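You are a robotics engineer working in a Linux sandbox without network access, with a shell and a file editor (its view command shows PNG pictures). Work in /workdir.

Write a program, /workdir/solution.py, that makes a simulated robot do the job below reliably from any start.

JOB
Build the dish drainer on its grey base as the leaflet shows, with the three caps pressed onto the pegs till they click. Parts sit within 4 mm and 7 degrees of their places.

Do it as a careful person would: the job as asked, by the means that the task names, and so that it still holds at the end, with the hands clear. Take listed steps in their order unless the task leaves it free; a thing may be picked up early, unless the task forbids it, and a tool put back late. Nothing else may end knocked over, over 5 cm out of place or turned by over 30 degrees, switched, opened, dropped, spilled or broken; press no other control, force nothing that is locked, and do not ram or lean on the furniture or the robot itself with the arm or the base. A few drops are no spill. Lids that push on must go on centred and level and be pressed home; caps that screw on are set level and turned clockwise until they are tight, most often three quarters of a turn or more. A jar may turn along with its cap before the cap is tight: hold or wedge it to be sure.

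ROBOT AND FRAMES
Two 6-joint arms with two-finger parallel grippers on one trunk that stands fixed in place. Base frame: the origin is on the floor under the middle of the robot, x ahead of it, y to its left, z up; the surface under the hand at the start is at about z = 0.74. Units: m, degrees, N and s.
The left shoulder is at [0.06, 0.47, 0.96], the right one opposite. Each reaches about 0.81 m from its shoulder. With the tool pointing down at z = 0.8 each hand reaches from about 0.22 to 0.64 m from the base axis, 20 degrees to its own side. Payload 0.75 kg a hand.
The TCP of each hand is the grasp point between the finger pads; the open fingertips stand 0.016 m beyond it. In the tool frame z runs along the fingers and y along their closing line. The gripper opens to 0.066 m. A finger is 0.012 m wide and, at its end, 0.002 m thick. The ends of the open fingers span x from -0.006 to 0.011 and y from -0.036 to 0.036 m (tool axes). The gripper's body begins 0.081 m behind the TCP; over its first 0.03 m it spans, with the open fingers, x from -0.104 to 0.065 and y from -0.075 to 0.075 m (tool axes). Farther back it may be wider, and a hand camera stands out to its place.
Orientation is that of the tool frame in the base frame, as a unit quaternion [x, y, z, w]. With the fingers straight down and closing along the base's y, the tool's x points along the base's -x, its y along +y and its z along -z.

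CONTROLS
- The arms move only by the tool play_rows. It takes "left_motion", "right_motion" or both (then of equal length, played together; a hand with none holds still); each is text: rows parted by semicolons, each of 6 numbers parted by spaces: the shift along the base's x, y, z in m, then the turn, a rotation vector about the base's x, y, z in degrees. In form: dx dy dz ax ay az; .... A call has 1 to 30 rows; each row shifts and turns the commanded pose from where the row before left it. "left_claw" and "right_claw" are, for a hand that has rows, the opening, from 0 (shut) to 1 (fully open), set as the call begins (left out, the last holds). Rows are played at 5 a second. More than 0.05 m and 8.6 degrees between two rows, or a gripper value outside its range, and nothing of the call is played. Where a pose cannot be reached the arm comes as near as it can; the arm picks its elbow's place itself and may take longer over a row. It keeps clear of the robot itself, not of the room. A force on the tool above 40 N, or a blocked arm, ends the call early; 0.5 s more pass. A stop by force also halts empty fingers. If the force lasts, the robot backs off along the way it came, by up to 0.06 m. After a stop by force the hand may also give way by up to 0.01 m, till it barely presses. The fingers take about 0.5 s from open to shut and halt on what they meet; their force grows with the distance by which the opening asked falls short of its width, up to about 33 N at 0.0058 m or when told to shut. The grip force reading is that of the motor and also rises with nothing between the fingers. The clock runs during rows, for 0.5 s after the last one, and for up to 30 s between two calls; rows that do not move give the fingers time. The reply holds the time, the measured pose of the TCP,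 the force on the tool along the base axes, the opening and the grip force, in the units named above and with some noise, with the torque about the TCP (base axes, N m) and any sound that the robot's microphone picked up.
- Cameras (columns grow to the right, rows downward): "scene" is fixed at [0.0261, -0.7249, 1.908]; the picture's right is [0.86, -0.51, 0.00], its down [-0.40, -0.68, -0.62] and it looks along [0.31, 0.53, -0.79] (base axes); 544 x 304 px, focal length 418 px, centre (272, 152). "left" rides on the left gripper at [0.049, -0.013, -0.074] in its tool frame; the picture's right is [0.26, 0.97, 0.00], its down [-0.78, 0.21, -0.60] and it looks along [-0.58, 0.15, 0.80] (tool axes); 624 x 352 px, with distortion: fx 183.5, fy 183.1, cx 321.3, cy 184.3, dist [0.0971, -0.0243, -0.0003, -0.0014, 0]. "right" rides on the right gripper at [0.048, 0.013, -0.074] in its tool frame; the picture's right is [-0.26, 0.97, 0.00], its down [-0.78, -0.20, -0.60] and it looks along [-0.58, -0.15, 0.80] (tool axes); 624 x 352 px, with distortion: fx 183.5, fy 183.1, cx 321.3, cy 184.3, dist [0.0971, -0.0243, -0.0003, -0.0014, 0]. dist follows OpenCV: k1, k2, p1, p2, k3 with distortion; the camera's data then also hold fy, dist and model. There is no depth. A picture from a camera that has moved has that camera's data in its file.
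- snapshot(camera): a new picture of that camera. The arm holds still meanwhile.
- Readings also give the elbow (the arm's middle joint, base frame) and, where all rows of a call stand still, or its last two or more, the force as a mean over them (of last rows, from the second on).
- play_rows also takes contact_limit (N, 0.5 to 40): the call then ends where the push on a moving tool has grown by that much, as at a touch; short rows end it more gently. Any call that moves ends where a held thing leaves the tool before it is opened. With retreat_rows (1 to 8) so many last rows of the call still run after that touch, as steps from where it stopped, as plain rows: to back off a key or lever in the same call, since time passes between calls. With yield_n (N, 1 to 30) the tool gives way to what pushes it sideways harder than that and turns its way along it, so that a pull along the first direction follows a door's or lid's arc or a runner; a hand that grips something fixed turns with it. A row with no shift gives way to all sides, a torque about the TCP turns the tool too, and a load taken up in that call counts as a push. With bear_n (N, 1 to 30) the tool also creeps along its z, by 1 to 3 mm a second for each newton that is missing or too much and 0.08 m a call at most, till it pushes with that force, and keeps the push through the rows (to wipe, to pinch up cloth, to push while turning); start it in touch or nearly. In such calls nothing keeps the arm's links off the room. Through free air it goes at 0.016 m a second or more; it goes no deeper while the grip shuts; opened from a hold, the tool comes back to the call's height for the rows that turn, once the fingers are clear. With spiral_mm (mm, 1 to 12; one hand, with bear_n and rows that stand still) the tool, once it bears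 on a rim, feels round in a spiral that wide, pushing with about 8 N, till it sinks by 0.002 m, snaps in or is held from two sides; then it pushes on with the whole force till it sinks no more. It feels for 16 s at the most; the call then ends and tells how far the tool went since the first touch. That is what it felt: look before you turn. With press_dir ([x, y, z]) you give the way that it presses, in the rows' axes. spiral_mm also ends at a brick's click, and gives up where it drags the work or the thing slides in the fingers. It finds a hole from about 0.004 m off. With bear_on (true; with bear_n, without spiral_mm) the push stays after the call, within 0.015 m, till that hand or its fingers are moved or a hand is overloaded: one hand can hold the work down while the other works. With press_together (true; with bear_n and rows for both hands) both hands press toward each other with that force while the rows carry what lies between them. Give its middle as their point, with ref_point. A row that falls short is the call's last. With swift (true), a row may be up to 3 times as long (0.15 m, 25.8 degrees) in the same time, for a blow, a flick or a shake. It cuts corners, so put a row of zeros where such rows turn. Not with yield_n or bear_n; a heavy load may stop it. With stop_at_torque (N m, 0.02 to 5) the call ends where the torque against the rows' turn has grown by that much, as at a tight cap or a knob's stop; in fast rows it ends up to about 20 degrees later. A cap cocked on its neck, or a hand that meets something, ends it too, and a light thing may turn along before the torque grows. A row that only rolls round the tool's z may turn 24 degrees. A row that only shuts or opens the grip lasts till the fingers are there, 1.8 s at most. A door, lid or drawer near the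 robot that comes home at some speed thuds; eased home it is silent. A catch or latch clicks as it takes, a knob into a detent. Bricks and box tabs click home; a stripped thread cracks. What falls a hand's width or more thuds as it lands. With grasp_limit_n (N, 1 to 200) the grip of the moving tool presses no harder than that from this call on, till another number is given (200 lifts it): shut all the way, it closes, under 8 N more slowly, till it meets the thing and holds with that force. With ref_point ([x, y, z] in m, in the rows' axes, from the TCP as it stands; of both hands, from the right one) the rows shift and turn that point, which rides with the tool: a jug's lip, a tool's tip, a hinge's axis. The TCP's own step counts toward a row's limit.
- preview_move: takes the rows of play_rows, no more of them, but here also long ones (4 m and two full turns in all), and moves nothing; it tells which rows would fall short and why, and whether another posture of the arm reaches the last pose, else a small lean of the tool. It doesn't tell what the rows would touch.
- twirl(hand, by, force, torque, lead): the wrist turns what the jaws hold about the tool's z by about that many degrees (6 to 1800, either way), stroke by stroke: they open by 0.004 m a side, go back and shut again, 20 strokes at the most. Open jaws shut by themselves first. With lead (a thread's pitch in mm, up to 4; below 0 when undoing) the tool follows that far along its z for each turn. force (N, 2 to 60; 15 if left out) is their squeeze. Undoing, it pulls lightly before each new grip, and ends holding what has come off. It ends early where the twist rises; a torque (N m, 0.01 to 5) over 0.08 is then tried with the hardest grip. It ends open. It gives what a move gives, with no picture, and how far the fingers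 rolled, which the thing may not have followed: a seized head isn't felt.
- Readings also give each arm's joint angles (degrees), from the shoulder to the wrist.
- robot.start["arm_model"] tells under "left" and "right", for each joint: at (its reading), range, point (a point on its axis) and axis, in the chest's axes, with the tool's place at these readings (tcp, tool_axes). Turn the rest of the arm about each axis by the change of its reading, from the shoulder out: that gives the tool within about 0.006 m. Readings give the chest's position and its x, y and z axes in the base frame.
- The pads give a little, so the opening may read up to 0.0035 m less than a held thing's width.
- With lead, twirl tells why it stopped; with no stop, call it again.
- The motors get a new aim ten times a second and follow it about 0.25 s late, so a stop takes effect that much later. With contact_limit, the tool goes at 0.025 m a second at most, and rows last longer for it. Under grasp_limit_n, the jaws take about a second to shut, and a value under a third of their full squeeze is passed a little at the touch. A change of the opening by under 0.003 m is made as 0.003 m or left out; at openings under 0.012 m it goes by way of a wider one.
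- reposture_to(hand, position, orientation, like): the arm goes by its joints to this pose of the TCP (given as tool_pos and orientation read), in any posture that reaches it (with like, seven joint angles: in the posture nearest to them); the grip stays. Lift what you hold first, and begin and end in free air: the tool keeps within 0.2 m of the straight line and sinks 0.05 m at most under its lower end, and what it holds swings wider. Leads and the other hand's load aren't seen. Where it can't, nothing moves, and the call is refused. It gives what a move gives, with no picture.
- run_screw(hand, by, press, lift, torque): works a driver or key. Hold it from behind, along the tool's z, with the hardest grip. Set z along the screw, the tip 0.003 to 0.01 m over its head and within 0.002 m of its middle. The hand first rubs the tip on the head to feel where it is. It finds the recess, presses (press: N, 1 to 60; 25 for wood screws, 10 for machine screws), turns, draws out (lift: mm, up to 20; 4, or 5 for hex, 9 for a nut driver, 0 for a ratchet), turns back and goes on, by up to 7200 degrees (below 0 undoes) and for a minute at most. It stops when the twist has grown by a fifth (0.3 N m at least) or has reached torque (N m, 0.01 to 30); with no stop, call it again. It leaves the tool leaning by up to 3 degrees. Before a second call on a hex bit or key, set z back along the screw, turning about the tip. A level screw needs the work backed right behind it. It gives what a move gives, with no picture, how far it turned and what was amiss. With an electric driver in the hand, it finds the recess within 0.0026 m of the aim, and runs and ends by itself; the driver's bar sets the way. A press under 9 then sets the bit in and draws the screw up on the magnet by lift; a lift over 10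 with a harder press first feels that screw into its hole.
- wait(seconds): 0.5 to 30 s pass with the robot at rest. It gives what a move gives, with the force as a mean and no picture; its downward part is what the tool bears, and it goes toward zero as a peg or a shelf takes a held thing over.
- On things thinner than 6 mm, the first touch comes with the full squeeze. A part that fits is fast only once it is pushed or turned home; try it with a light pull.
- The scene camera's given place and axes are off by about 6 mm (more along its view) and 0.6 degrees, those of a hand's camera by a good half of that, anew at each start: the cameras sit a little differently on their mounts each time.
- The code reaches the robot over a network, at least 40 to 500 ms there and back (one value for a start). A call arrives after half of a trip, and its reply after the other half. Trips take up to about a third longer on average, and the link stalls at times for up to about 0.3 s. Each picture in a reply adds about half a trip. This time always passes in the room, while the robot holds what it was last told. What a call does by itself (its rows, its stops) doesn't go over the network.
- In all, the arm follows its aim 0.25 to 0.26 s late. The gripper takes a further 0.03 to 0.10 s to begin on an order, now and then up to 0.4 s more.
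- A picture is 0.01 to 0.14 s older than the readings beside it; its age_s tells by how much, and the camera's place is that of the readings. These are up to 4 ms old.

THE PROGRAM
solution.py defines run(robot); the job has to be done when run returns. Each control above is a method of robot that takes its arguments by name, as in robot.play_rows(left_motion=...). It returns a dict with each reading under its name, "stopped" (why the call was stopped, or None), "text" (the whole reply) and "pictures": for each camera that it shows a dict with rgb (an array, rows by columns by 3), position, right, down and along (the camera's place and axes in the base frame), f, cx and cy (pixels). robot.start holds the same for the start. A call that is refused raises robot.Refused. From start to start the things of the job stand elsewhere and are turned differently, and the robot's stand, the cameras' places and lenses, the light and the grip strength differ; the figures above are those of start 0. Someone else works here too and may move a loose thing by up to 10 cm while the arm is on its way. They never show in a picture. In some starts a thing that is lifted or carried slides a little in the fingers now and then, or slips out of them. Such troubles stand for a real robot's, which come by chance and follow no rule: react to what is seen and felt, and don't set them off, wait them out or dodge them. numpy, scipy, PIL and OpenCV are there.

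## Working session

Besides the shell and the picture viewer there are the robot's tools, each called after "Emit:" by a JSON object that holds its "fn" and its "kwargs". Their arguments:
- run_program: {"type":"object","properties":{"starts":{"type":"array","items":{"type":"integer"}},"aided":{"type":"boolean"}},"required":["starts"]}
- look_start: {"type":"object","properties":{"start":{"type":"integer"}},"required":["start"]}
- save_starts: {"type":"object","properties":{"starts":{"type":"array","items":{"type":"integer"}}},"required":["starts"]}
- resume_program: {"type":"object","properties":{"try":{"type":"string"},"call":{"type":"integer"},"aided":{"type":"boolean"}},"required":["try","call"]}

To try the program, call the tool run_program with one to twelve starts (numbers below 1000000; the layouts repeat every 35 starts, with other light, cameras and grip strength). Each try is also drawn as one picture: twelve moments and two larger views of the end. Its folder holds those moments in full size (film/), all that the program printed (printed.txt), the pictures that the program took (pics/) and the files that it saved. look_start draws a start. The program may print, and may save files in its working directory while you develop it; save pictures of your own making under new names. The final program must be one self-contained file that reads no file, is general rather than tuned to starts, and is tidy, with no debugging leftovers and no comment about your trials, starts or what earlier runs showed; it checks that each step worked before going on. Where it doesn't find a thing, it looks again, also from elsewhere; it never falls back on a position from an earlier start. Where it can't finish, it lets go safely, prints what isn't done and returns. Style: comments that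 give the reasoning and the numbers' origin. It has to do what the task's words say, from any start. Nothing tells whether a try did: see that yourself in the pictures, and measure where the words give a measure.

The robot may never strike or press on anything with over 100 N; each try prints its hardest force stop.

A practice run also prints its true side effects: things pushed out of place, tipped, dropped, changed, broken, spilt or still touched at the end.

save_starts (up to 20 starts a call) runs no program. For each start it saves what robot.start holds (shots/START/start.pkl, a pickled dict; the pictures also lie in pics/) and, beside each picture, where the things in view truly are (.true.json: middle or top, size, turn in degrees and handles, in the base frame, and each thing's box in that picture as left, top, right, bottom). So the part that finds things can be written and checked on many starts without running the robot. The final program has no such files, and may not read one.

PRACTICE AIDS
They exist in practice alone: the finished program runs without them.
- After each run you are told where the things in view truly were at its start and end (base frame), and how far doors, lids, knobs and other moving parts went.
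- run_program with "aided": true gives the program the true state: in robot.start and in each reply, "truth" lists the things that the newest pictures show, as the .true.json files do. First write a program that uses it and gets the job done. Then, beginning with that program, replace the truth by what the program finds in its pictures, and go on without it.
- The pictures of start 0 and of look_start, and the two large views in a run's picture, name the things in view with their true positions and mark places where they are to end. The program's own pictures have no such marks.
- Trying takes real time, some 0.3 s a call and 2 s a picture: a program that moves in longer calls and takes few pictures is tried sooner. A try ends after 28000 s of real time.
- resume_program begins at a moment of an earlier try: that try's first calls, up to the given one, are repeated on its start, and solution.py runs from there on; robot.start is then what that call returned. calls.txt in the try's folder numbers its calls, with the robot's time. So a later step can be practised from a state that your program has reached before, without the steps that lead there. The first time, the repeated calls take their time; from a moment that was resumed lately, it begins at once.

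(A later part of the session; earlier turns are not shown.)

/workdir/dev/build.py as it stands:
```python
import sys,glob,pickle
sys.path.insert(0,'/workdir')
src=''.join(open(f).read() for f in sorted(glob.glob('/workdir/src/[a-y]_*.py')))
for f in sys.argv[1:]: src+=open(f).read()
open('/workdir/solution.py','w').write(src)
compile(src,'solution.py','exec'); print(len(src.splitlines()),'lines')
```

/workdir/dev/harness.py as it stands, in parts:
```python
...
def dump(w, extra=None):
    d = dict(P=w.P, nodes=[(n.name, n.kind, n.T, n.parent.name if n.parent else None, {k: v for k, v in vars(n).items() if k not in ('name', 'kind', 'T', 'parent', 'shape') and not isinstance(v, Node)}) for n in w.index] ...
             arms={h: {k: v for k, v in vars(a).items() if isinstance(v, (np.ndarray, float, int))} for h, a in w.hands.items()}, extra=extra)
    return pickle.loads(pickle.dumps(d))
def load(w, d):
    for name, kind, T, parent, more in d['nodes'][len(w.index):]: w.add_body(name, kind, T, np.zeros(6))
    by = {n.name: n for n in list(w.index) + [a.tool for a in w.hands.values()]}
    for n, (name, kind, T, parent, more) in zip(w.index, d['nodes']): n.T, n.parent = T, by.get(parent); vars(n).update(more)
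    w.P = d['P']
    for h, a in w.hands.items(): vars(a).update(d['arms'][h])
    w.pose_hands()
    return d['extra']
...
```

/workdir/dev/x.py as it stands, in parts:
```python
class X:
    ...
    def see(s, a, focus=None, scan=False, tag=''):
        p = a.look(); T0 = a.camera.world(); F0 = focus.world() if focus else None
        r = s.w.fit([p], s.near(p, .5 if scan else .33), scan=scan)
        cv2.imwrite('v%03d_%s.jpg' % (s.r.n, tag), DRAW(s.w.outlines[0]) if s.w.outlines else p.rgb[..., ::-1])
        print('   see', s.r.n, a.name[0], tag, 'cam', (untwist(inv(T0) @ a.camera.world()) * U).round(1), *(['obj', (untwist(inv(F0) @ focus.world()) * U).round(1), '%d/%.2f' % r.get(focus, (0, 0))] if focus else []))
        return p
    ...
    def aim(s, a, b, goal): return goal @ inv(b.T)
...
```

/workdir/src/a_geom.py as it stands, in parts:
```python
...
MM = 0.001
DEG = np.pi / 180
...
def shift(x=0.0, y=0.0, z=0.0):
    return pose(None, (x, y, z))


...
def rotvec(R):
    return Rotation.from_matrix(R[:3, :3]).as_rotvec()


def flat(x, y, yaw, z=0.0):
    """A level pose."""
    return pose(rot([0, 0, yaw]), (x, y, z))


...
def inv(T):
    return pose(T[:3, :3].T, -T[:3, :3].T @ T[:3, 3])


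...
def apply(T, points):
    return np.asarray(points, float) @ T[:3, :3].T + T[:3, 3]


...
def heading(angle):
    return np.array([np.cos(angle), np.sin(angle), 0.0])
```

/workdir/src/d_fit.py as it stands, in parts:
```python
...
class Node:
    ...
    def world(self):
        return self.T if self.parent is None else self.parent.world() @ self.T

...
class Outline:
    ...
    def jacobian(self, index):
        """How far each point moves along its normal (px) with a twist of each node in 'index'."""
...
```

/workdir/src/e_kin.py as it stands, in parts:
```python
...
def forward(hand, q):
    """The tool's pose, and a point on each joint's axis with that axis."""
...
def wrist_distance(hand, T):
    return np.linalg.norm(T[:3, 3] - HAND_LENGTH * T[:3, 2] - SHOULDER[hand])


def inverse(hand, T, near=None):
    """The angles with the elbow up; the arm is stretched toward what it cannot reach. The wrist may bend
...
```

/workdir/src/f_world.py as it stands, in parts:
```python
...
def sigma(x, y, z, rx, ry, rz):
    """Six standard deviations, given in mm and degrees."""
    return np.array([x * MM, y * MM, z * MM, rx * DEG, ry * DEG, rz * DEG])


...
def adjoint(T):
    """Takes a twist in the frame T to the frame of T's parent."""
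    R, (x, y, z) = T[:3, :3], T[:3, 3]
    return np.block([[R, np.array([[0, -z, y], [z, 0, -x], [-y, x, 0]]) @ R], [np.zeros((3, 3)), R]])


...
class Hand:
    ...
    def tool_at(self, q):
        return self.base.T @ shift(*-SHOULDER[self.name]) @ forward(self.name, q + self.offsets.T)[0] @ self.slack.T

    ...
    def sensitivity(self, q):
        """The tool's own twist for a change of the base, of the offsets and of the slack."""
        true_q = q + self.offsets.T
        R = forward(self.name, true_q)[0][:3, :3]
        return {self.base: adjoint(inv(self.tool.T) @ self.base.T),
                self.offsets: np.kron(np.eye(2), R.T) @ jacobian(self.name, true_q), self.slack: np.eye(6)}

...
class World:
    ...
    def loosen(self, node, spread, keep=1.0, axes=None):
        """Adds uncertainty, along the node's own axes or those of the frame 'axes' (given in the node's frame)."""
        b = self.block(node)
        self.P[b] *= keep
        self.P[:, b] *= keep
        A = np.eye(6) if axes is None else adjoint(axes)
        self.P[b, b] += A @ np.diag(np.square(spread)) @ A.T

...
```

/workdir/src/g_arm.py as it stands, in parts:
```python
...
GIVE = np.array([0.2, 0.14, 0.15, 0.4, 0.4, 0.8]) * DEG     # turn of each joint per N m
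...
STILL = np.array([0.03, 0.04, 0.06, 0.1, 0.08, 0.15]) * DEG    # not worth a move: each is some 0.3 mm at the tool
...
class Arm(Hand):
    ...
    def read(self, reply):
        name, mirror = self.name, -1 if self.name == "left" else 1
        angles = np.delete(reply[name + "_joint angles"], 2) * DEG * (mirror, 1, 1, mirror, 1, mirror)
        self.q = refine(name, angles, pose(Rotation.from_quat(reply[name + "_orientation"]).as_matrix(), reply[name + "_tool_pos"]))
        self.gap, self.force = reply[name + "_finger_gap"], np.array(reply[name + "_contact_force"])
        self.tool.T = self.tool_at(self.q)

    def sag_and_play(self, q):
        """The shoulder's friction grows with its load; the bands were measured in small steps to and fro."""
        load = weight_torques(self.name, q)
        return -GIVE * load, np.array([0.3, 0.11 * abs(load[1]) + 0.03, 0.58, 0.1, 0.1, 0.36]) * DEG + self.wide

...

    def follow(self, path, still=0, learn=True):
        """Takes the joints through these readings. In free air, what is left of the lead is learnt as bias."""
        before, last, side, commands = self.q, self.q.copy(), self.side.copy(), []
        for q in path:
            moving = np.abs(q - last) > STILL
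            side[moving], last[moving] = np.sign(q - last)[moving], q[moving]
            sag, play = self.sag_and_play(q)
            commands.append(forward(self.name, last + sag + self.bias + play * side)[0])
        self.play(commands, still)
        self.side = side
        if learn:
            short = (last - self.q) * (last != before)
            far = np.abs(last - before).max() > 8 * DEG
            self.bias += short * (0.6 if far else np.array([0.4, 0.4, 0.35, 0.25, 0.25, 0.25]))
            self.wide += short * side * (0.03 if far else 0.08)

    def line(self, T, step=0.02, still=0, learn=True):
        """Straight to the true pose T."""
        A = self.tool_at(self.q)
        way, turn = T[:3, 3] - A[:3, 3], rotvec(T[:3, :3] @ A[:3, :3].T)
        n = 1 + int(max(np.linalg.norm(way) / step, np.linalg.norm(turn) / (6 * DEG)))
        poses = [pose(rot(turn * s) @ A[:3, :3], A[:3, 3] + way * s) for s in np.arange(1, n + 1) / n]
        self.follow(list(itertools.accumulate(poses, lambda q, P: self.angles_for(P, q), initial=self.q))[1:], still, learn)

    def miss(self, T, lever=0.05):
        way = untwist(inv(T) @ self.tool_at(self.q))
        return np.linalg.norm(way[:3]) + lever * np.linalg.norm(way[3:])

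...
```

```bash
cd /workdir; python3 - <<'EOF'
s=open('src/g_arm.py').read()
s=s.replace('''    def follow(self, path, still=0, learn=True):
        """Takes the joints through these readings. In free air, what is left of the lead is learnt as bias."""
        before, last, side, commands = self.q, self.q.copy(), self.side.copy(), []
        for q in path:
            moving = np.abs(q - last) > STILL
            side[moving], last[moving] = np.sign(q - last)[moving], q[moving]
            sag, play = self.sag_and_play(q)
            commands.append(forward(self.name, last + sag + self.bias + play * side)[0])
''','''    def follow(self, path, still=0, learn=True, push=np.zeros(6)):
        """Takes the joints through these readings. In free air, what is left of the lead is learnt as bias.
        'push' is a force and a torque that the tool is to exert at the end."""
        before, last, side, commands = self.q, self.q.copy(), self.side.copy(), []
        for i, q in enumerate(path):
            moving = np.abs(q - last) > STILL
            side[moving], last[moving] = np.sign(q - last)[moving], q[moving]
            sag, play = self.sag_and_play(q)
            strain = GIVE * (push @ jacobian(self.name, q)) * (i + 1) / len(path)
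            commands.append(forward(self.name, last + sag + self.bias + play * side + strain)[0])
''')
s=s.replace('''    def miss(self, T''','''    def nudge(self, part, goal, learn=True, push=np.zeros(6)):
        """Takes the frame 'part' of the tool a few millimetres to 'goal'. The elbow, whose aim scatters most,
        rests in the middle of its play, and the tool may lean by a fraction of a degree instead."""
        T = self.tool_at(self.q)
        now = T @ part
        J = np.kron(np.eye(2), now[:3, :3]) @ adjoint(inv(part)) @ self.sensitivity(self.q)[self.offsets]
        weight = 1 / sigma(0.2, 0.2, 0.4, 1, 1, 0.3)
        error = np.r_[goal[:3, 3] - now[:3, 3], rotvec(goal[:3, :3] @ now[:3, :3].T)]
        A = J * weight[:, None]
        change = np.linalg.solve(A.T @ A + np.diag(1 / (np.array([3, 3, 0.01, 3, 3, 3]) * DEG) ** 2), A.T @ (error * weight))
        self.side[np.abs(change) <= STILL] *= np.array([0.5, 1, 0, 0.5, 0.5, 0.5])[np.abs(change) <= STILL]
        self.follow([self.q + change], 0, learn, push)

    def miss(self, T''')
open('src/g_arm.py','w').write(s)
EOF
cat > dev/e1.py <<'EOF'
START, CK = 4, ('017_start4', 'shown')
REACH = .596
def foot(b, goal): return (inv(goal) @ b.world())[:3, 3].round(4) * 1000
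def main(x, w, L, R, tray):
    b = x.B['peg'][0]; rail = x.B['peg rail'][0]
    def goal(depth=.0, dx=0, dy=0):
        return flat(*apply(rail.world(), (.024, 0, .028))[:2], 49 * DEG, .785 - depth) @ shift(dx * MM, dy * MM)
    for n in range(14):
        if n:
            R.line(x.aim(R, b, goal(depth=-.02, dx=-45)), .02); x.w.loosen(b, sigma(.5, .2, .5, .3, 2, .2), axes=inv(b.T)); x.see(R, b, True, 'show')
        R.line(x.aim(R, b, goal(depth=-.014)), .02)
        R.line(x.aim(R, b, goal(depth=-.008)), .02)
        for tap in range(3):
            out = []
            for k in range(8):
                f = foot(b, goal())
                R.nudge(b.T, goal(depth=-(max(1.5, min(f[2], 5) - .5 if k or not tap else 3)) * MM), learn=f[2] > 1); f = foot(b, goal()); out.append(f)
                if np.hypot(*f[:2]) < .55 and f[2] < 3.5: break
            R.nudge(b.T, goal(depth=.003), learn=False); f1 = foot(b, goal())
            R.line(x.aim(R, b, goal(depth=.005)), .003, learn=False) if f1[2] < -1 else 0
            f2 = foot(b, goal())
            print('TAP', n, tap, *out, '->', f1, f2)
            if f2[2] < -2.5: break
            R.nudge(b.T, goal(depth=-.005), learn=False)
        R.line(shift(0, 0, .008 - foot(b, goal())[2] * MM) @ R.tool.T, .004, learn=False)
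EOF
python3 dev/build.py dev/harness.py dev/x.py dev/e1.py
```

```text
1176 lines
```

Emit:
{"fn": "resume_program", "kwargs": {"try": "017_start4", "call": 349}}

```text
start 4: the program ran to its end; ended at 701 s after 301 calls; force stops 0; side effects: drainer peg0 is still touched; picture: runs/019_start4/film.png
truly, at the start (base frame, m): drainer base middle [0.459, 0.038, 0.75], turned -92.0 degrees; notched bearer middle [0.37, 0.42, 0.753], turned -103.0 degrees; notched bearer middle [0.41, 0.515, 0.753], turned -87.0 degrees; hoop rail middle [0.407, 0.253, 0.754], turned 0.0 degrees; hoop rail middle [0.433, 0.302, 0.754], turned 2.0 degrees; peg rail middle [0.426, 0.356, 0.761], turned 1.0 degrees; plate hoop middle [0.528, -0.23, 0.794], turned -86.0 degrees; plate hoop middle [0.531, -0.274, 0.794], turned -86.0 degrees; plate hoop middle [0.535, -0.318, 0.794], turned -86.0 degrees; plate hoop middle [0.538, -0.361, 0.794], turned -86.0 degrees; plate hoop middle [0.541, -0.405, 0.794], turned -86.0 degrees; glass peg middle [0.437, -0.259, 0.8], turned -86.0 degrees; glass peg middle [0.442, -0.325, 0.8], turned -86.0 degrees; glass peg middle [0.447, -0.39, 0.8], turned -86.0 degrees; cutlery cup middle [0.325, -0.261, 0.785], turned -74.0 degrees; peg cap middle [0.286, -0.378, 0.749], turned 116.0 degrees
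truly, at the end (base frame, m): drainer base middle [0.409, 0.044, 0.75], turned -91.0 degrees; notched bearer middle [0.411, 0.163, 0.759], turned -91.0 degrees; notched bearer middle [0.406, -0.077, 0.759], turned -91.0 degrees; hoop rail middle [0.333, 0.045, 0.771], turned -91.0 degrees; hoop rail middle [0.409, 0.043, 0.771], turned -91.0 degrees; peg rail middle [0.485, 0.042, 0.778], turned -91.0 degrees; plate hoop middle [0.538, -0.361, 0.794], turned -86.0 degrees; plate hoop middle [0.541, -0.405, 0.794], turned -86.0 degrees; glass peg middle [0.484, 0.018, 0.842], turned -34.0 degrees; glass peg middle [0.442, -0.325, 0.8], turned -86.0 degrees; glass peg middle [0.447, -0.39, 0.8], turned -86.0 degrees; cutlery cup middle [0.325, -0.261, 0.785], turned -74.0 degrees; peg cap middle [0.247, -0.108, 0.749], turned 126.0 degrees; leaflet middle [0.764, 0.06, 0.873], turned -97.0 degrees; hoop holder middle [0.507, -0.32, 0.752], turned -86.0 degrees
2 0.5 7.8] [3.1 0.7 7.8] -> [ 2.3 -0.   3.1] [ 2.3 -0.   3.1]
TAP 7 2 [2.4 1.1 9.8] [2.7 1.  9.7] [1.  0.7 8.4] [ 1.1 -1.2  6.9] [-0.   0.8  4.7] [ 2.2 -0.   6.7] [ 1.6 -0.2  6.8] [ 2.4 -0.3  7.9] -> [ 2.1 -0.7  0.7] [ 2.1 -0.7  0.7]
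   see 524 r show cam [-0.1 -0.2 -0.   0.  -0.  -0. ] obj [-0.3 -0.1 -0.2 -0.   0.2 -0. ] 16/0.83
TAP 8 0 [-0.6 -0.4  1.2] [2.3 0.3 0.9] [2.3 0.6 6.4] [1.1 0.5 4.9] [2.3 0.2 6.3] [2.4 0.8 6.3] [3.8 0.3 7.3] [ 4.8  0.3 10.2] -> [ 3.4 -0.1  3.3] [ 3.4 -0.1  3.3]
TAP 8 1 [4.6 0.9 7.4] [1.2 1.1 7.3] [1.2 0.7 7.4] [ 1.3 -0.1  7.4] [ 0.4 -1.   6.7] [-0.  -0.2  5.7] [ 0.9 -0.2  6.3] [1.7 0.4 7.7] -> [ 1.1 -0.3  1. ] [ 1.1 -0.3  1. ]
TAP 8 2 [ 6.2 -0.6 11.2] [ 3.8 -0.1  8.8] [2.7 1.9 9.2] [2.9 0.3 9.5] [ 4.4  0.2 10.5] [ 5.9 -0.3 11.4] [ 6.2 -0.4 13.6] [ 7.4 -0.5 15.1] -> [ 6.9 -0.2  7.8] [ 6.9 -0.2  7.8]
   see 559 r show cam [ 0.1  0.1 -0.  -0.  -0.   0. ] obj [ 0.1  0.1  0.   0.  -0.  -0. ] 14/0.68
TAP 9 0 [-1.8  0.6  3.8] [-1.7  0.2  3.3] [-2.2 -0.2  1.7] [-1.2  0.   0.6] [0.6 1.4 3. ] [0.4 1.5 3.2] [ 2.3 -0.5  3.9] [ 2.3 -1.2  4.1] -> [1.8 1.4 0.8] [1.8 1.4 0.8]
TAP 9 1 [ 2.2  0.2 10.1] [1.4 0.3 5.3] [2.3 0.2 7.7] [2.3 0.2 7.8] [3.3 0.2 7.8] [1.1 0.2 5.3] [0.5 0.1 5. ] [0.5 0.1 5.1] -> [ 1.1 -0.4 -0.2] [ 1.1 -0.4 -0.2]
TAP 9 2 [ 1.4 -0.3  6.5] [ 0.4 -0.3  5.2] [ 1.6 -0.2  5.4] [ 1.4 -0.4  7.5] [1.9 0.2 8.5] [1.  0.8 8. ] [ 1.  -0.4  6.9] [ 0.9 -0.4  6.3] -> [ 0.8  0.8 -2.1] [-0.4  0.7 -7.9]
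   see 594 r show cam [ 0.   0.1  0.1  0.  -0.   0. ] obj [ 0.3 -0.   0.   0.  -0.1 -0. ] 16/0.68
TAP 10 0 [-2.7 -0.1  3.2] [-3.   0.2  1.6] [0.1 0.  2.3] -> [ 2.3  0.9 -0.6] [ 2.3  0.9 -0.6]
TAP 10 1 [ 0.2 -0.2  0.3] -> [ 2. -0. -1.] [ 2. -0. -1.]
TAP 10 2 [-0.7  0.5 -1.5] [-0.5  0.6 -1.1] [-0.1  0.8 -0.9] [ 0.2  0.9 -0.6] [ 0.3  0.8 -0.2] [0.5 0.7 0.1] [0.6 0.7 0.3] [0.7 0.7 0.8] -> [2.4 0.2 0.8] [2.4 0.2 0.8]
   see 617 r show cam [-0.1  0.1 -0.  -0.   0.  -0. ] obj [ 0.4 -0.2  0.  -0.  -0.3  0. ] 15/0.78
TAP 11 0 [0.7 1.  5.1] [-1.6 -0.1  3.5] [-0.7  0.1  1.5] [0.5 0.6 3. ] [0.5 0.9 3. ] [0.3 0.8 3.7] [0.3 0.7 3.9] [1.1 1.7 5.2] -> [ 0.9  0.5 -1.6] [ 1.8 -0.  -7.1]
   see 632 r show cam [ 0.  -0.  -0.1  0.   0.  -0. ] obj [-0.8  0.1 -0.   0.   0.6  0. ] 16/0.80
TAP 12 0 [ 2.1 -2.1  8.1] [-1.  -1.1  5.6] [0.9 0.3 4.4] [0.  0.5 2.9] -> [ 0.9  0.8 -3. ] [ 0.2  0.6 -6.9]
   see 643 r show cam [ 0.1 -0.   0.2 -0.   0.   0. ] obj [ 1.1  0.2 -0.1  0.1 -0.5  0. ] 16/0.66
TAP 13 0 [0.6 0.2 3.1] [-0.3  0.   1.2] -> [ 0.4  0.2 -5.2] [ 0.4  0.7 -8.2]
```

```bash
cd /workdir; cat runs/019_start4/printed.txt | sed 's/  */ /g; s/cam \[[^]]*\]//' | cut -c1-300
```

```text
TAP 0 0 [-0.4 1.1 4.1] [-2. 0.3 1.8] [-1.5 0.3 0.5] [-0.1 -0.7 1.2] [-0.2 -1.9 2.7] [ 1.7 -0.8 3.6] [0.4 0.1 2.9] -> [ 0.2 0.2 -2.8] [ 1.3 0.6 -4. ]
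 see 363 r show  obj [-0. 0. 0. -0. 0.1 -0. ] 16/0.80
TAP 1 0 [2.3 0.2 6.1] [0.5 0.3 3.4] [-0.2 0.3 3.1] -> [1.4 0.3 0.4] [1.4 0.3 0.4]
TAP 1 1 [ 0.8 -1.3 4.3] [-0.7 0.3 2.7] [-0.9 0.2 1.9] [0.1 0.3 1.1] -> [ 0.7 0.3 -2.6] [ 2.3 0.7 -2.9]
 see 379 r show  obj [-0.3 0.2 0.1 0.1 0.2 0. ] 14/0.88
TAP 2 0 [-2.1 -0.2 2.7] [-0.4 -1.3 1.4] [ 0. -0.1 1.1] -> [ 1.5 0.3 -1.1] [ 1.7 0.6 -6. ]
 see 389 r show  obj [ 0. -0.2 0. -0.1 0.1 -0. ] 16/0.90
TAP 3 0 [2.1 0.9 6.9] [-0.3 -0. 3.1] -> [ 1.2 1. -2.6] [-0.2 0.9 -5.4]
 see 398 r show  obj [ 1.4 0.1 0.1 0. -0.7 0. ] 16/0.87
TAP 4 0 [-0.2 1.1 4.9] [-0.4 0.5 3.1] [ 1.3 -0.6 3.3] [-1.4 -0.3 1.9] [-1.9 0.9 1. ] [-0.8 -0.9 0.9] [-0.7 -0.1 0.8] [-0.7 -0.1 1.2] -> [2.7 0.6 2.3] [2.7 0.6 2.3]
TAP 4 1 [ 0.8 -1.4 4.7] [-1.3 0.7 2.3] [-1.1 1.2 1.2] [ 1.8 -0.9 1.4] [-0.4 1.4 2.6] [ 1.8 -2.2 3.5] [-0.7 -2.2 0.4] [-0.7 -1. 0.7] -> [ 0.9 0.9 -1.6] [-0.5 0.9 -5.8]
 see 423 r show  obj [ 3. -0.1 -0.1 0. -1.9 0. ] 16/0.82
TAP 5 0 [-0.8 1.2 3.7] [-1.4 -0.5 1.1] [ 0.3 -0.7 1.4] [-1.3 1.2 1.1] [2.6 0.6 4.1] [1.2 0.3 3.5] [-1. -0. 3.5] [ 2.6 -0.2 4.7] -> [1.5 0.1 0.8] [1.5 0.1 0.8]
TAP 5 1 [ 2.4 -0.5 7.4] [ 1.3 -0.8 6.7] [ 0.9 -1.1 5.6] [1.2 0.3 6. ] [1.3 0.3 6. ] [0.4 0.8 5.7] [2.5 0.3 6.2] [ 2.5 -0. 6.1] -> [ 0.7 -0.2 0.2] [ 0.7 -0.2 0.2]
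TAP 5 2 [ 0.9 -0.3 5.2] [ 0.7 -0.4 5. ] [ 0.3 -0.6 4.4] [-0.3 -0.5 1.7] [ 0.9 -0.8 1. ] [ 1.2 -0.6 2.2] [ 1.4 -0.7 2.5] [ 1.4 -0.7 2.7] -> [ 2. -0.5 0.2] [ 2. -0.5 0.2]
 see 458 r show  obj [ 0.5 -0.3 0.2 -0.1 -0.1 -0. ] 16/0.84
TAP 6 0 [-3. -0.5 2.8] [2.3 0.3 2.6] [0.1 1. 1.7] [-1.8 0.5 0.1] [ 0.2 -0.5 1. ] -> [ 3.3 -0.7 1.8] [ 3.3 -0.7 1.8]
TAP 6 1 [ 1.3 -0.5 3.4] [-2.1 0.6 0.8] [-0.2 -1.1 0.5] [ 1.1 -0.6 1.6] [-0.2 -0.3 3.9] [1.6 0.3 0.1] [ 0.3 -0.1 2.7] -> [ 3.5 -0.3 0.6] [ 3.5 -0.3 0.6]
TAP 6 2 [ 2.2 -0.6 5.2] [ 1.3 -1.1 7.5] [1.8 0.5 7. ] [2.8 0.8 7.7] [3.7 0.3 8.2] [3.1 0.1 8. ] [ 2.3 -0.6 8.3] [ 1.5 -0.8 7.4] -> [2.9 0.1 0.7] [2.9 0.1 0.7]
 see 489 r show  obj [-0.1 0.1 0. -0. 0. 0. ] 15/0.77
TAP 7 0 [-0.9 -0.8 3.3] [ 1.2 -0.9 2.7] [-0.2 1. 2. ] [3.2 1.3 1.9] [ 1.5 -0.2 5.2] [ 2.1 -0. 6.7] [ 2. -0.8 7.8] [1.6 0.6 7.4] -> [ 2.5 0.6 -0.3] [ 2.5 0.6 -0.3]
TAP 7 1 [ 1.6 -0.2 4.4] [ 1.7 -0.3 5.9] [ 1.7 -0.3 6. ] [ 1.8 -0.2 6. ] [ 0.5 -0.1 5.6] [ 3.7 -0.2 7.6] [3.2 0.5 7.8] [3.1 0.7 7.8] -> [ 2.3 -0. 3.1] [ 2.3 -0. 3.1]
TAP 7 2 [2.4 1.1 9.8] [2.7 1. 9.7] [1. 0.7 8.4] [ 1.1 -1.2 6.9] [-0. 0.8 4.7] [ 2.2 -0. 6.7] [ 1.6 -0.2 6.8] [ 2.4 -0.3 7.9] -> [ 2.1 -0.7 0.7] [ 2.1 -0.7 0.7]
 see 524 r show  obj [-0.3 -0.1 -0.2 -0. 0.2 -0. ] 16/0.83
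TAP 8 0 [-0.6 -0.4 1.2] [2.3 0.3 0.9] [2.3 0.6 6.4] [1.1 0.5 4.9] [2.3 0.2 6.3] [2.4 0.8 6.3] [3.8 0.3 7.3] [ 4.8 0.3 10.2] -> [ 3.4 -0.1 3.3] [ 3.4 -0.1 3.3]
TAP 8 1 [4.6 0.9 7.4] [1.2 1.1 7.3] [1.2 0.7 7.4] [ 1.3 -0.1 7.4] [ 0.4 -1. 6.7] [-0. -0.2 5.7] [ 0.9 -0.2 6.3] [1.7 0.4 7.7] -> [ 1.1 -0.3 1. ] [ 1.1 -0.3 1. ]
TAP 8 2 [ 6.2 -0.6 11.2] [ 3.8 -0.1 8.8] [2.7 1.9 9.2] [2.9 0.3 9.5] [ 4.4 0.2 10.5] [ 5.9 -0.3 11.4] [ 6.2 -0.4 13.6] [ 7.4 -0.5 15.1] -> [ 6.9 -0.2 7.8] [ 6.9 -0.2 7.8]
 see 559 r show  obj [ 0.1 0.1 0. 0. -0. -0. ] 14/0.68
TAP 9 0 [-1.8 0.6 3.8] [-1.7 0.2 3.3] [-2.2 -0.2 1.7] [-1.2 0. 0.6] [0.6 1.4 3. ] [0.4 1.5 3.2] [ 2.3 -0.5 3.9] [ 2.3 -1.2 4.1] -> [1.8 1.4 0.8] [1.8 1.4 0.8]
TAP 9 1 [ 2.2 0.2 10.1] [1.4 0.3 5.3] [2.3 0.2 7.7] [2.3 0.2 7.8] [3.3 0.2 7.8] [1.1 0.2 5.3] [0.5 0.1 5. ] [0.5 0.1 5.1] -> [ 1.1 -0.4 -0.2] [ 1.1 -0.4 -0.2]
TAP 9 2 [ 1.4 -0.3 6.5] [ 0.4 -0.3 5.2] [ 1.6 -0.2 5.4] [ 1.4 -0.4 7.5] [1.9 0.2 8.5] [1. 0.8 8. ] [ 1. -0.4 6.9] [ 0.9 -0.4 6.3] -> [ 0.8 0.8 -2.1] [-0.4 0.7 -7.9]
 see 594 r show  obj [ 0.3 -0. 0. 0. -0.1 -0. ] 16/0.68
TAP 10 0 [-2.7 -0.1 3.2] [-3. 0.2 1.6] [0.1 0. 2.3] -> [ 2.3 0.9 -0.6] [ 2.3 0.9 -0.6]
TAP 10 1 [ 0.2 -0.2 0.3] -> [ 2. -0. -1.] [ 2. -0. -1.]
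TAP 10 2 [-0.7 0.5 -1.5] [-0.5 0.6 -1.1] [-0.1 0.8 -0.9] [ 0.2 0.9 -0.6] [ 0.3 0.8 -0.2] [0.5 0.7 0.1] [0.6 0.7 0.3] [0.7 0.7 0.8] -> [2.4 0.2 0.8] [2.4 0.2 0.8]
 see 617 r show  obj [ 0.4 -0.2 0. -0. -0.3 0. ] 15/0.78
TAP 11 0 [0.7 1. 5.1] [-1.6 -0.1 3.5] [-0.7 0.1 1.5] [0.5 0.6 3. ] [0.5 0.9 3. ] [0.3 0.8 3.7] [0.3 0.7 3.9] [1.1 1.7 5.2] -> [ 0.9 0.5 -1.6] [ 1.8 -0. -7.1]
 see 632 r show  obj [-0.8 0.1 -0. 0. 0.6 0. ] 16/0.80
TAP 12 0 [ 2.1 -2.1 8.1] [-1. -1.1 5.6] [0.9 0.3 4.4] [0. 0.5 2.9] -> [ 0.9 0.8 -3. ] [ 0.2 0.6 -6.9]
 see 643 r show  obj [ 1.1 0.2 -0.1 0.1 -0.5 0. ] 16/0.66
TAP 13 0 [0.6 0.2 3.1] [-0.3 0. 1.2] -> [ 0.4 0.2 -5.2] [ 0.4 0.7 -8.2]
```

```bash
cd /workdir; cat > dev/e2.py <<'EOF'
START, CK = 4, ('017_start4', 'shown')
REACH = .596
def main(x, w, L, R, tray):
    out = []
    def go(tag, T, still=0):
        R.play([T] if T is not None else [], still); out.append((tag, inverse('right', R.command, R.q), R.q.copy()))
    R.line(shift(0, 0, .03) @ R.tool.T)
    for rep in range(2):
        print(wrist_distance('right', R.command))
        for i in range(6): go('zero', None, 1)
        for i in range(10): go('tiny', shift((-1) ** i * 1e-5) @ R.command)
        for i in range(24): go('x+', shift(*heading(49 * DEG) * 2e-4) @ R.command)
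        for i in range(12):
            go('x3', shift(*heading(49 * DEG) * 3e-3 * (-1) ** (i + 1)) @ R.command)
            if i > 7: go('w', None, 4)
        for i in range(16):
            q = inverse('right', R.command, R.q); q[4] += .1 * DEG; go('j5', forward('right', q)[0])
        for i in range(12):
            q = inverse('right', R.command, R.q); q[1] += .2 * DEG; go('j2', forward('right', q)[0])
        R.line(shift(*-heading(49 * DEG) * .1) @ shift(0, 0, .03) @ R.tool.T)
    pickle.dump(out, open('id.pkl', 'wb'))
EOF
python3 dev/build.py dev/harness.py dev/x.py dev/e2.py
```

```text
1172 lines
```

Emit:
{"fn": "resume_program", "kwargs": {"try": "017_start4", "call": 349}}

```text
start 4: the program ran to its end; ended at 580 s after 171 calls; force stops 0; side effects: drainer peg0 is still touched; picture: runs/020_start4/film.png
truly, at the start (base frame, m): drainer base middle [0.459, 0.038, 0.75], turned -92.0 degrees; notched bearer middle [0.37, 0.42, 0.753], turned -103.0 degrees; notched bearer middle [0.41, 0.515, 0.753], turned -87.0 degrees; hoop rail middle [0.407, 0.253, 0.754], turned 0.0 degrees; hoop rail middle [0.433, 0.302, 0.754], turned 2.0 degrees; peg rail middle [0.426, 0.356, 0.761], turned 1.0 degrees; plate hoop middle [0.528, -0.23, 0.794], turned -86.0 degrees; plate hoop middle [0.531, -0.274, 0.794], turned -86.0 degrees; plate hoop middle [0.535, -0.318, 0.794], turned -86.0 degrees; plate hoop middle [0.538, -0.361, 0.794], turned -86.0 degrees; plate hoop middle [0.541, -0.405, 0.794], turned -86.0 degrees; glass peg middle [0.437, -0.259, 0.8], turned -86.0 degrees; glass peg middle [0.442, -0.325, 0.8], turned -86.0 degrees; glass peg middle [0.447, -0.39, 0.8], turned -86.0 degrees; cutlery cup middle [0.325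, -0.261, 0.785], turned -74.0 degrees; peg cap middle [0.286, -0.378, 0.749], turned 116.0 degrees
truly, at the end (base frame, m): drainer base middle [0.409, 0.044, 0.75], turned -91.0 degrees; notched bearer middle [0.411, 0.163, 0.759], turned -91.0 degrees; notched bearer middle [0.406, -0.077, 0.759], turned -91.0 degrees; hoop rail middle [0.333, 0.045, 0.771], turned -91.0 degrees; hoop rail middle [0.408, 0.043, 0.771], turned -91.0 degrees; peg rail middle [0.484, 0.042, 0.778], turned -91.0 degrees; plate hoop middle [0.528, -0.23, 0.794], turned -86.0 degrees; plate hoop middle [0.531, -0.274, 0.794], turned -86.0 degrees; plate hoop middle [0.535, -0.318, 0.794], turned -86.0 degrees; plate hoop middle [0.538, -0.361, 0.794], turned -86.0 degrees; plate hoop middle [0.541, -0.405, 0.794], turned -86.0 degrees; glass peg middle [0.322, -0.173, 0.924], turned -37.0 degrees; glass peg middle [0.442, -0.325, 0.8], turned -86.0 degrees; glass peg middle [0.447, -0.39, 0.8], turned -86.0 degrees; cutlery cup middle [0.325, -0.261, 0.785], turned -74.0 degrees; peg cap middle [0.247, -0.108, 0.749], turned 126.0 degrees
0.5271940542617606
0.443815080782434
```

```bash
cd /workdir; python3 -c "
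import pickle,numpy as np
o=pickle.load(open('runs/020_start4/id.pkl','rb'))
for i,(t,c,q) in enumerate(o[:84]):
    print('%4s'%t,' '.join('%5.2f'%v for v in np.degrees(c-o[0][1])[[1,2,4]]),' | ',' '.join('%5.2f'%v for v in np.degrees(q-o[0][2])),' | %5.2f'%np.degrees(q-c)[4])
r=np.degrees([q-c for t,c,q in o]); print(r[6:84].std(0),r[90:].std(0))
"
```

```text
zero  0.00  0.00  0.00  |   0.00  0.00  0.00  0.00  0.00  0.00  |  0.02
zero  0.00  0.00  0.00  |  -0.01 -0.02 -0.04  0.00  0.04 -0.01  |  0.06
zero  0.00  0.00  0.00  |  -0.00 -0.08 -0.01 -0.04 -0.01  0.01  |  0.02
zero  0.00  0.00  0.00  |  -0.00 -0.08 -0.09 -0.04  0.06  0.01  |  0.08
zero  0.00  0.00  0.00  |  -0.03 -0.08 -0.07  0.01 -0.08  0.06  | -0.06
zero  0.00  0.00  0.00  |  -0.03 -0.10 -0.11  0.01 -0.04  0.06  | -0.02
tiny  0.00 -0.00  0.00  |  -0.03 -0.08 -0.18  0.01 -0.01  0.07  |  0.01
tiny  0.00  0.00  0.00  |  -0.04 -0.08 -0.26  0.01  0.05  0.05  |  0.07
tiny  0.00 -0.00  0.00  |  -0.06 -0.13 -0.29  0.01  0.11  0.04  |  0.13
tiny  0.00  0.00  0.00  |  -0.06 -0.14 -0.33  0.01  0.14  0.04  |  0.17
tiny  0.00 -0.00  0.00  |  -0.06 -0.16 -0.28  0.07  0.01  0.02  |  0.03
tiny  0.00  0.00  0.00  |  -0.04 -0.16 -0.35 -0.03  0.08  0.07  |  0.10
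tiny  0.00 -0.00  0.00  |  -0.04 -0.17 -0.36 -0.03  0.10  0.07  |  0.12
tiny  0.00  0.00  0.00  |  -0.06 -0.21 -0.30  0.02  0.00  0.04  |  0.03
tiny  0.00 -0.00  0.00  |  -0.07 -0.22 -0.33  0.03  0.04  0.03  |  0.06
tiny  0.00  0.00  0.00  |  -0.11 -0.25 -0.32  0.04  0.05 -0.01  |  0.08
  x+  0.04 -0.07  0.03  |  -0.09 -0.29 -0.29 -0.01 -0.03  0.11  | -0.04
  x+  0.09 -0.15  0.06  |  -0.10 -0.30 -0.32 -0.01 -0.01  0.10  | -0.05
  x+  0.13 -0.22  0.09  |  -0.11 -0.30 -0.38  0.04  0.14 -0.00  |  0.07
  x+  0.17 -0.29  0.12  |  -0.10 -0.32 -0.39 -0.01  0.10  0.10  | -0.00
  x+  0.21 -0.37  0.15  |  -0.13 -0.35 -0.67  0.05  0.25  0.03  |  0.12
  x+  0.26 -0.44  0.18  |  -0.13 -0.33 -0.77  0.05  0.33  0.03  |  0.17
  x+  0.30 -0.51  0.21  |  -0.14 -0.34 -0.83  0.05  0.38  0.02  |  0.18
  x+  0.34 -0.59  0.24  |  -0.12 -0.35 -0.93  0.00  0.39  0.06  |  0.16
  x+  0.39 -0.66  0.27  |  -0.12 -0.34 -0.98  0.00  0.41  0.06  |  0.16
  x+  0.43 -0.73  0.30  |  -0.12 -0.33 -1.05  0.00  0.46  0.06  |  0.18
  x+  0.47 -0.81  0.33  |  -0.13 -0.35 -1.19 -0.04  0.56  0.07  |  0.25
  x+  0.52 -0.88  0.37  |  -0.14 -0.38 -1.37  0.01  0.64  0.04  |  0.30
  x+  0.56 -0.96  0.40  |  -0.15 -0.37 -1.42  0.01  0.66  0.04  |  0.29
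  x+  0.60 -1.03  0.43  |  -0.15 -0.36 -1.47  0.01  0.69  0.04  |  0.28
  x+  0.65 -1.10  0.46  |  -0.13 -0.31 -1.54  0.01  0.70  0.06  |  0.26
  x+  0.69 -1.18  0.49  |  -0.13 -0.32 -1.70 -0.03  0.77  0.04  |  0.30
  x+  0.73 -1.25  0.52  |  -0.13 -0.31 -1.75 -0.03  0.78  0.04  |  0.28
  x+  0.78 -1.33  0.55  |  -0.13 -0.29 -1.79 -0.03  0.79  0.04  |  0.26
  x+  0.82 -1.40  0.58  |  -0.13 -0.29 -1.81 -0.03  0.80  0.03  |  0.24
  x+  0.86 -1.48  0.61  |  -0.14 -0.24 -1.89  0.02  0.70  0.00  |  0.11
  x+  0.91 -1.55  0.64  |  -0.15 -0.20 -2.00  0.02  0.75  0.00  |  0.12
  x+  0.95 -1.62  0.67  |  -0.15 -0.18 -2.01  0.02  0.75 -0.00  |  0.09
  x+  0.99 -1.70  0.71  |  -0.13 -0.20 -1.98 -0.02  0.68  0.03  | -0.00
  x+  1.04 -1.77  0.74  |  -0.14 -0.20 -2.01 -0.02  0.69  0.02  | -0.02
  x3  0.39 -0.66  0.27  |  -0.14 -0.18 -2.02 -0.02  0.68  0.03  |  0.43
  x3  1.04 -1.77  0.74  |  -0.15 -0.18 -2.09  0.02  0.85 -0.00  |  0.13
  x3  0.39 -0.66  0.27  |  -0.15 -0.16 -1.99  0.02  0.71 -0.00  |  0.46
  x3  1.04 -1.77  0.74  |  -0.14 -0.14 -2.42 -0.03  1.03  0.03  |  0.32
  x3  0.39 -0.66  0.27  |  -0.17 -0.09 -1.84  0.07  0.61 -0.04  |  0.36
  x3  1.04 -1.77  0.74  |  -0.17 -0.06 -2.20  0.01  1.05 -0.01  |  0.33
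  x3  0.39 -0.66  0.27  |  -0.18 -0.07 -1.96  0.07  0.70 -0.04  |  0.45
  x3  1.04 -1.77  0.74  |  -0.19 -0.09 -2.20  0.07  0.97 -0.04  |  0.25
  x3  0.39 -0.66  0.27  |  -0.18 -0.10 -2.05  0.03  0.72 -0.02  |  0.47
   w  0.39 -0.66  0.27  |  -0.17 -0.09 -2.04  0.01  0.70  0.00  |  0.45
  x3  1.04 -1.77  0.74  |  -0.15 -0.10 -2.16 -0.05  0.98  0.05  |  0.27
   w  1.04 -1.77  0.74  |  -0.18 -0.08 -2.24  0.05  1.00 -0.01  |  0.28
  x3  0.39 -0.66  0.27  |  -0.15 -0.09 -2.24  0.00  0.90  0.03  |  0.65
   w  0.39 -0.66  0.27  |  -0.15 -0.09 -2.19  0.00  0.88  0.03  |  0.62
  x3  1.04 -1.77  0.74  |  -0.15 -0.09 -2.19  0.00  0.88  0.03  |  0.16
   w  1.04 -1.77  0.74  |  -0.16 -0.07 -2.26  0.01  0.90  0.02  |  0.18
  j5  1.04 -1.77  0.84  |  -0.15 -0.06 -2.30  0.00  0.94  0.03  |  0.13
  j5  1.04 -1.77  0.94  |  -0.15 -0.04 -2.35  0.00  0.95  0.03  |  0.04
  j5  1.04 -1.77  1.04  |  -0.14 -0.03 -2.36 -0.04  0.87  0.05  | -0.14
  j5  1.04 -1.77  1.14  |  -0.15 -0.04 -2.42 -0.03  1.58  0.09  |  0.46
  j5  1.04 -1.77  1.24  |  -0.14 -0.04 -2.45 -0.03  1.59  0.09  |  0.37
  j5  1.04 -1.77  1.34  |  -0.15 -0.03 -2.46 -0.03  1.59  0.09  |  0.27
  j5  1.04 -1.77  1.44  |  -0.14 -0.02 -2.48 -0.03  1.59  0.09  |  0.18
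  j5  1.04 -1.77  1.54  |  -0.15 -0.00 -2.50 -0.03  1.59  0.09  |  0.08
  j5  1.04 -1.77  1.64  |  -0.16 -0.02 -2.46  0.03  1.44  0.05  | -0.17
  j5  1.04 -1.77  1.74  |  -0.18 -0.03 -2.50  0.01  2.01  0.10  |  0.30
  j5  1.04 -1.77  1.84  |  -0.19 -0.02 -2.52  0.01  2.01  0.09  |  0.20
  j5  1.04 -1.77  1.94  |  -0.17 -0.03 -2.49 -0.04  1.90  0.12  | -0.01
  j5  1.04 -1.77  2.04  |  -0.17 -0.02 -2.48 -0.04  1.89  0.12  | -0.12
  j5  1.04 -1.77  2.14  |  -0.17  0.00 -2.48  0.04  2.34  0.01  |  0.23
  j5  1.04 -1.77  2.24  |  -0.17  0.02 -2.51  0.04  2.35  0.01  |  0.14
  j5  1.04 -1.77  2.34  |  -0.16  0.03 -2.55 -0.02  2.53  0.08  |  0.21
  j2  1.24 -1.77  2.34  |  -0.17  0.02 -2.51  0.04  2.35  0.01  |  0.04
  j2  1.44 -1.77  2.34  |  -0.18  0.15 -2.61  0.02  2.57  0.05  |  0.25
  j2  1.64 -1.77  2.34  |  -0.14  0.41 -2.64 -0.03  2.49  0.09  |  0.17
  j2  1.84 -1.77  2.34  |  -0.13  0.64 -2.60 -0.06  2.53  0.06  |  0.21
  j2  2.04 -1.77  2.34  |  -0.12  0.79 -2.57 -0.12  2.48  0.08  |  0.17
  j2  2.24 -1.77  2.34  |  -0.12  1.27 -2.77 -0.10  2.78  0.12  |  0.47
  j2  2.44 -1.77  2.34  |  -0.13  1.26 -2.74 -0.08  2.52  0.07  |  0.20
  j2  2.64 -1.77  2.34  |  -0.13  1.34 -2.74 -0.14  2.61  0.12  |  0.29
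  j2  2.84 -1.77  2.34  |  -0.13  1.57 -2.84 -0.09  2.54  0.11  |  0.22
  j2  3.04 -1.77  2.34  |  -0.12  1.81 -2.81 -0.05  2.40  0.09  |  0.08
  j2  3.24 -1.77  2.34  |  -0.13  1.93 -2.77 -0.09  2.13  0.10  | -0.18
  j2  3.44 -1.77  2.34  |  -0.12  2.16 -2.71  0.11  2.32  0.16  |  0.01
[0.03936348 0.36927524 0.34826292 0.04155283 0.16659804 0.04266768] [0.06310473 0.41121372 0.29977813 0.15327954 0.19266034 0.23066184]
```

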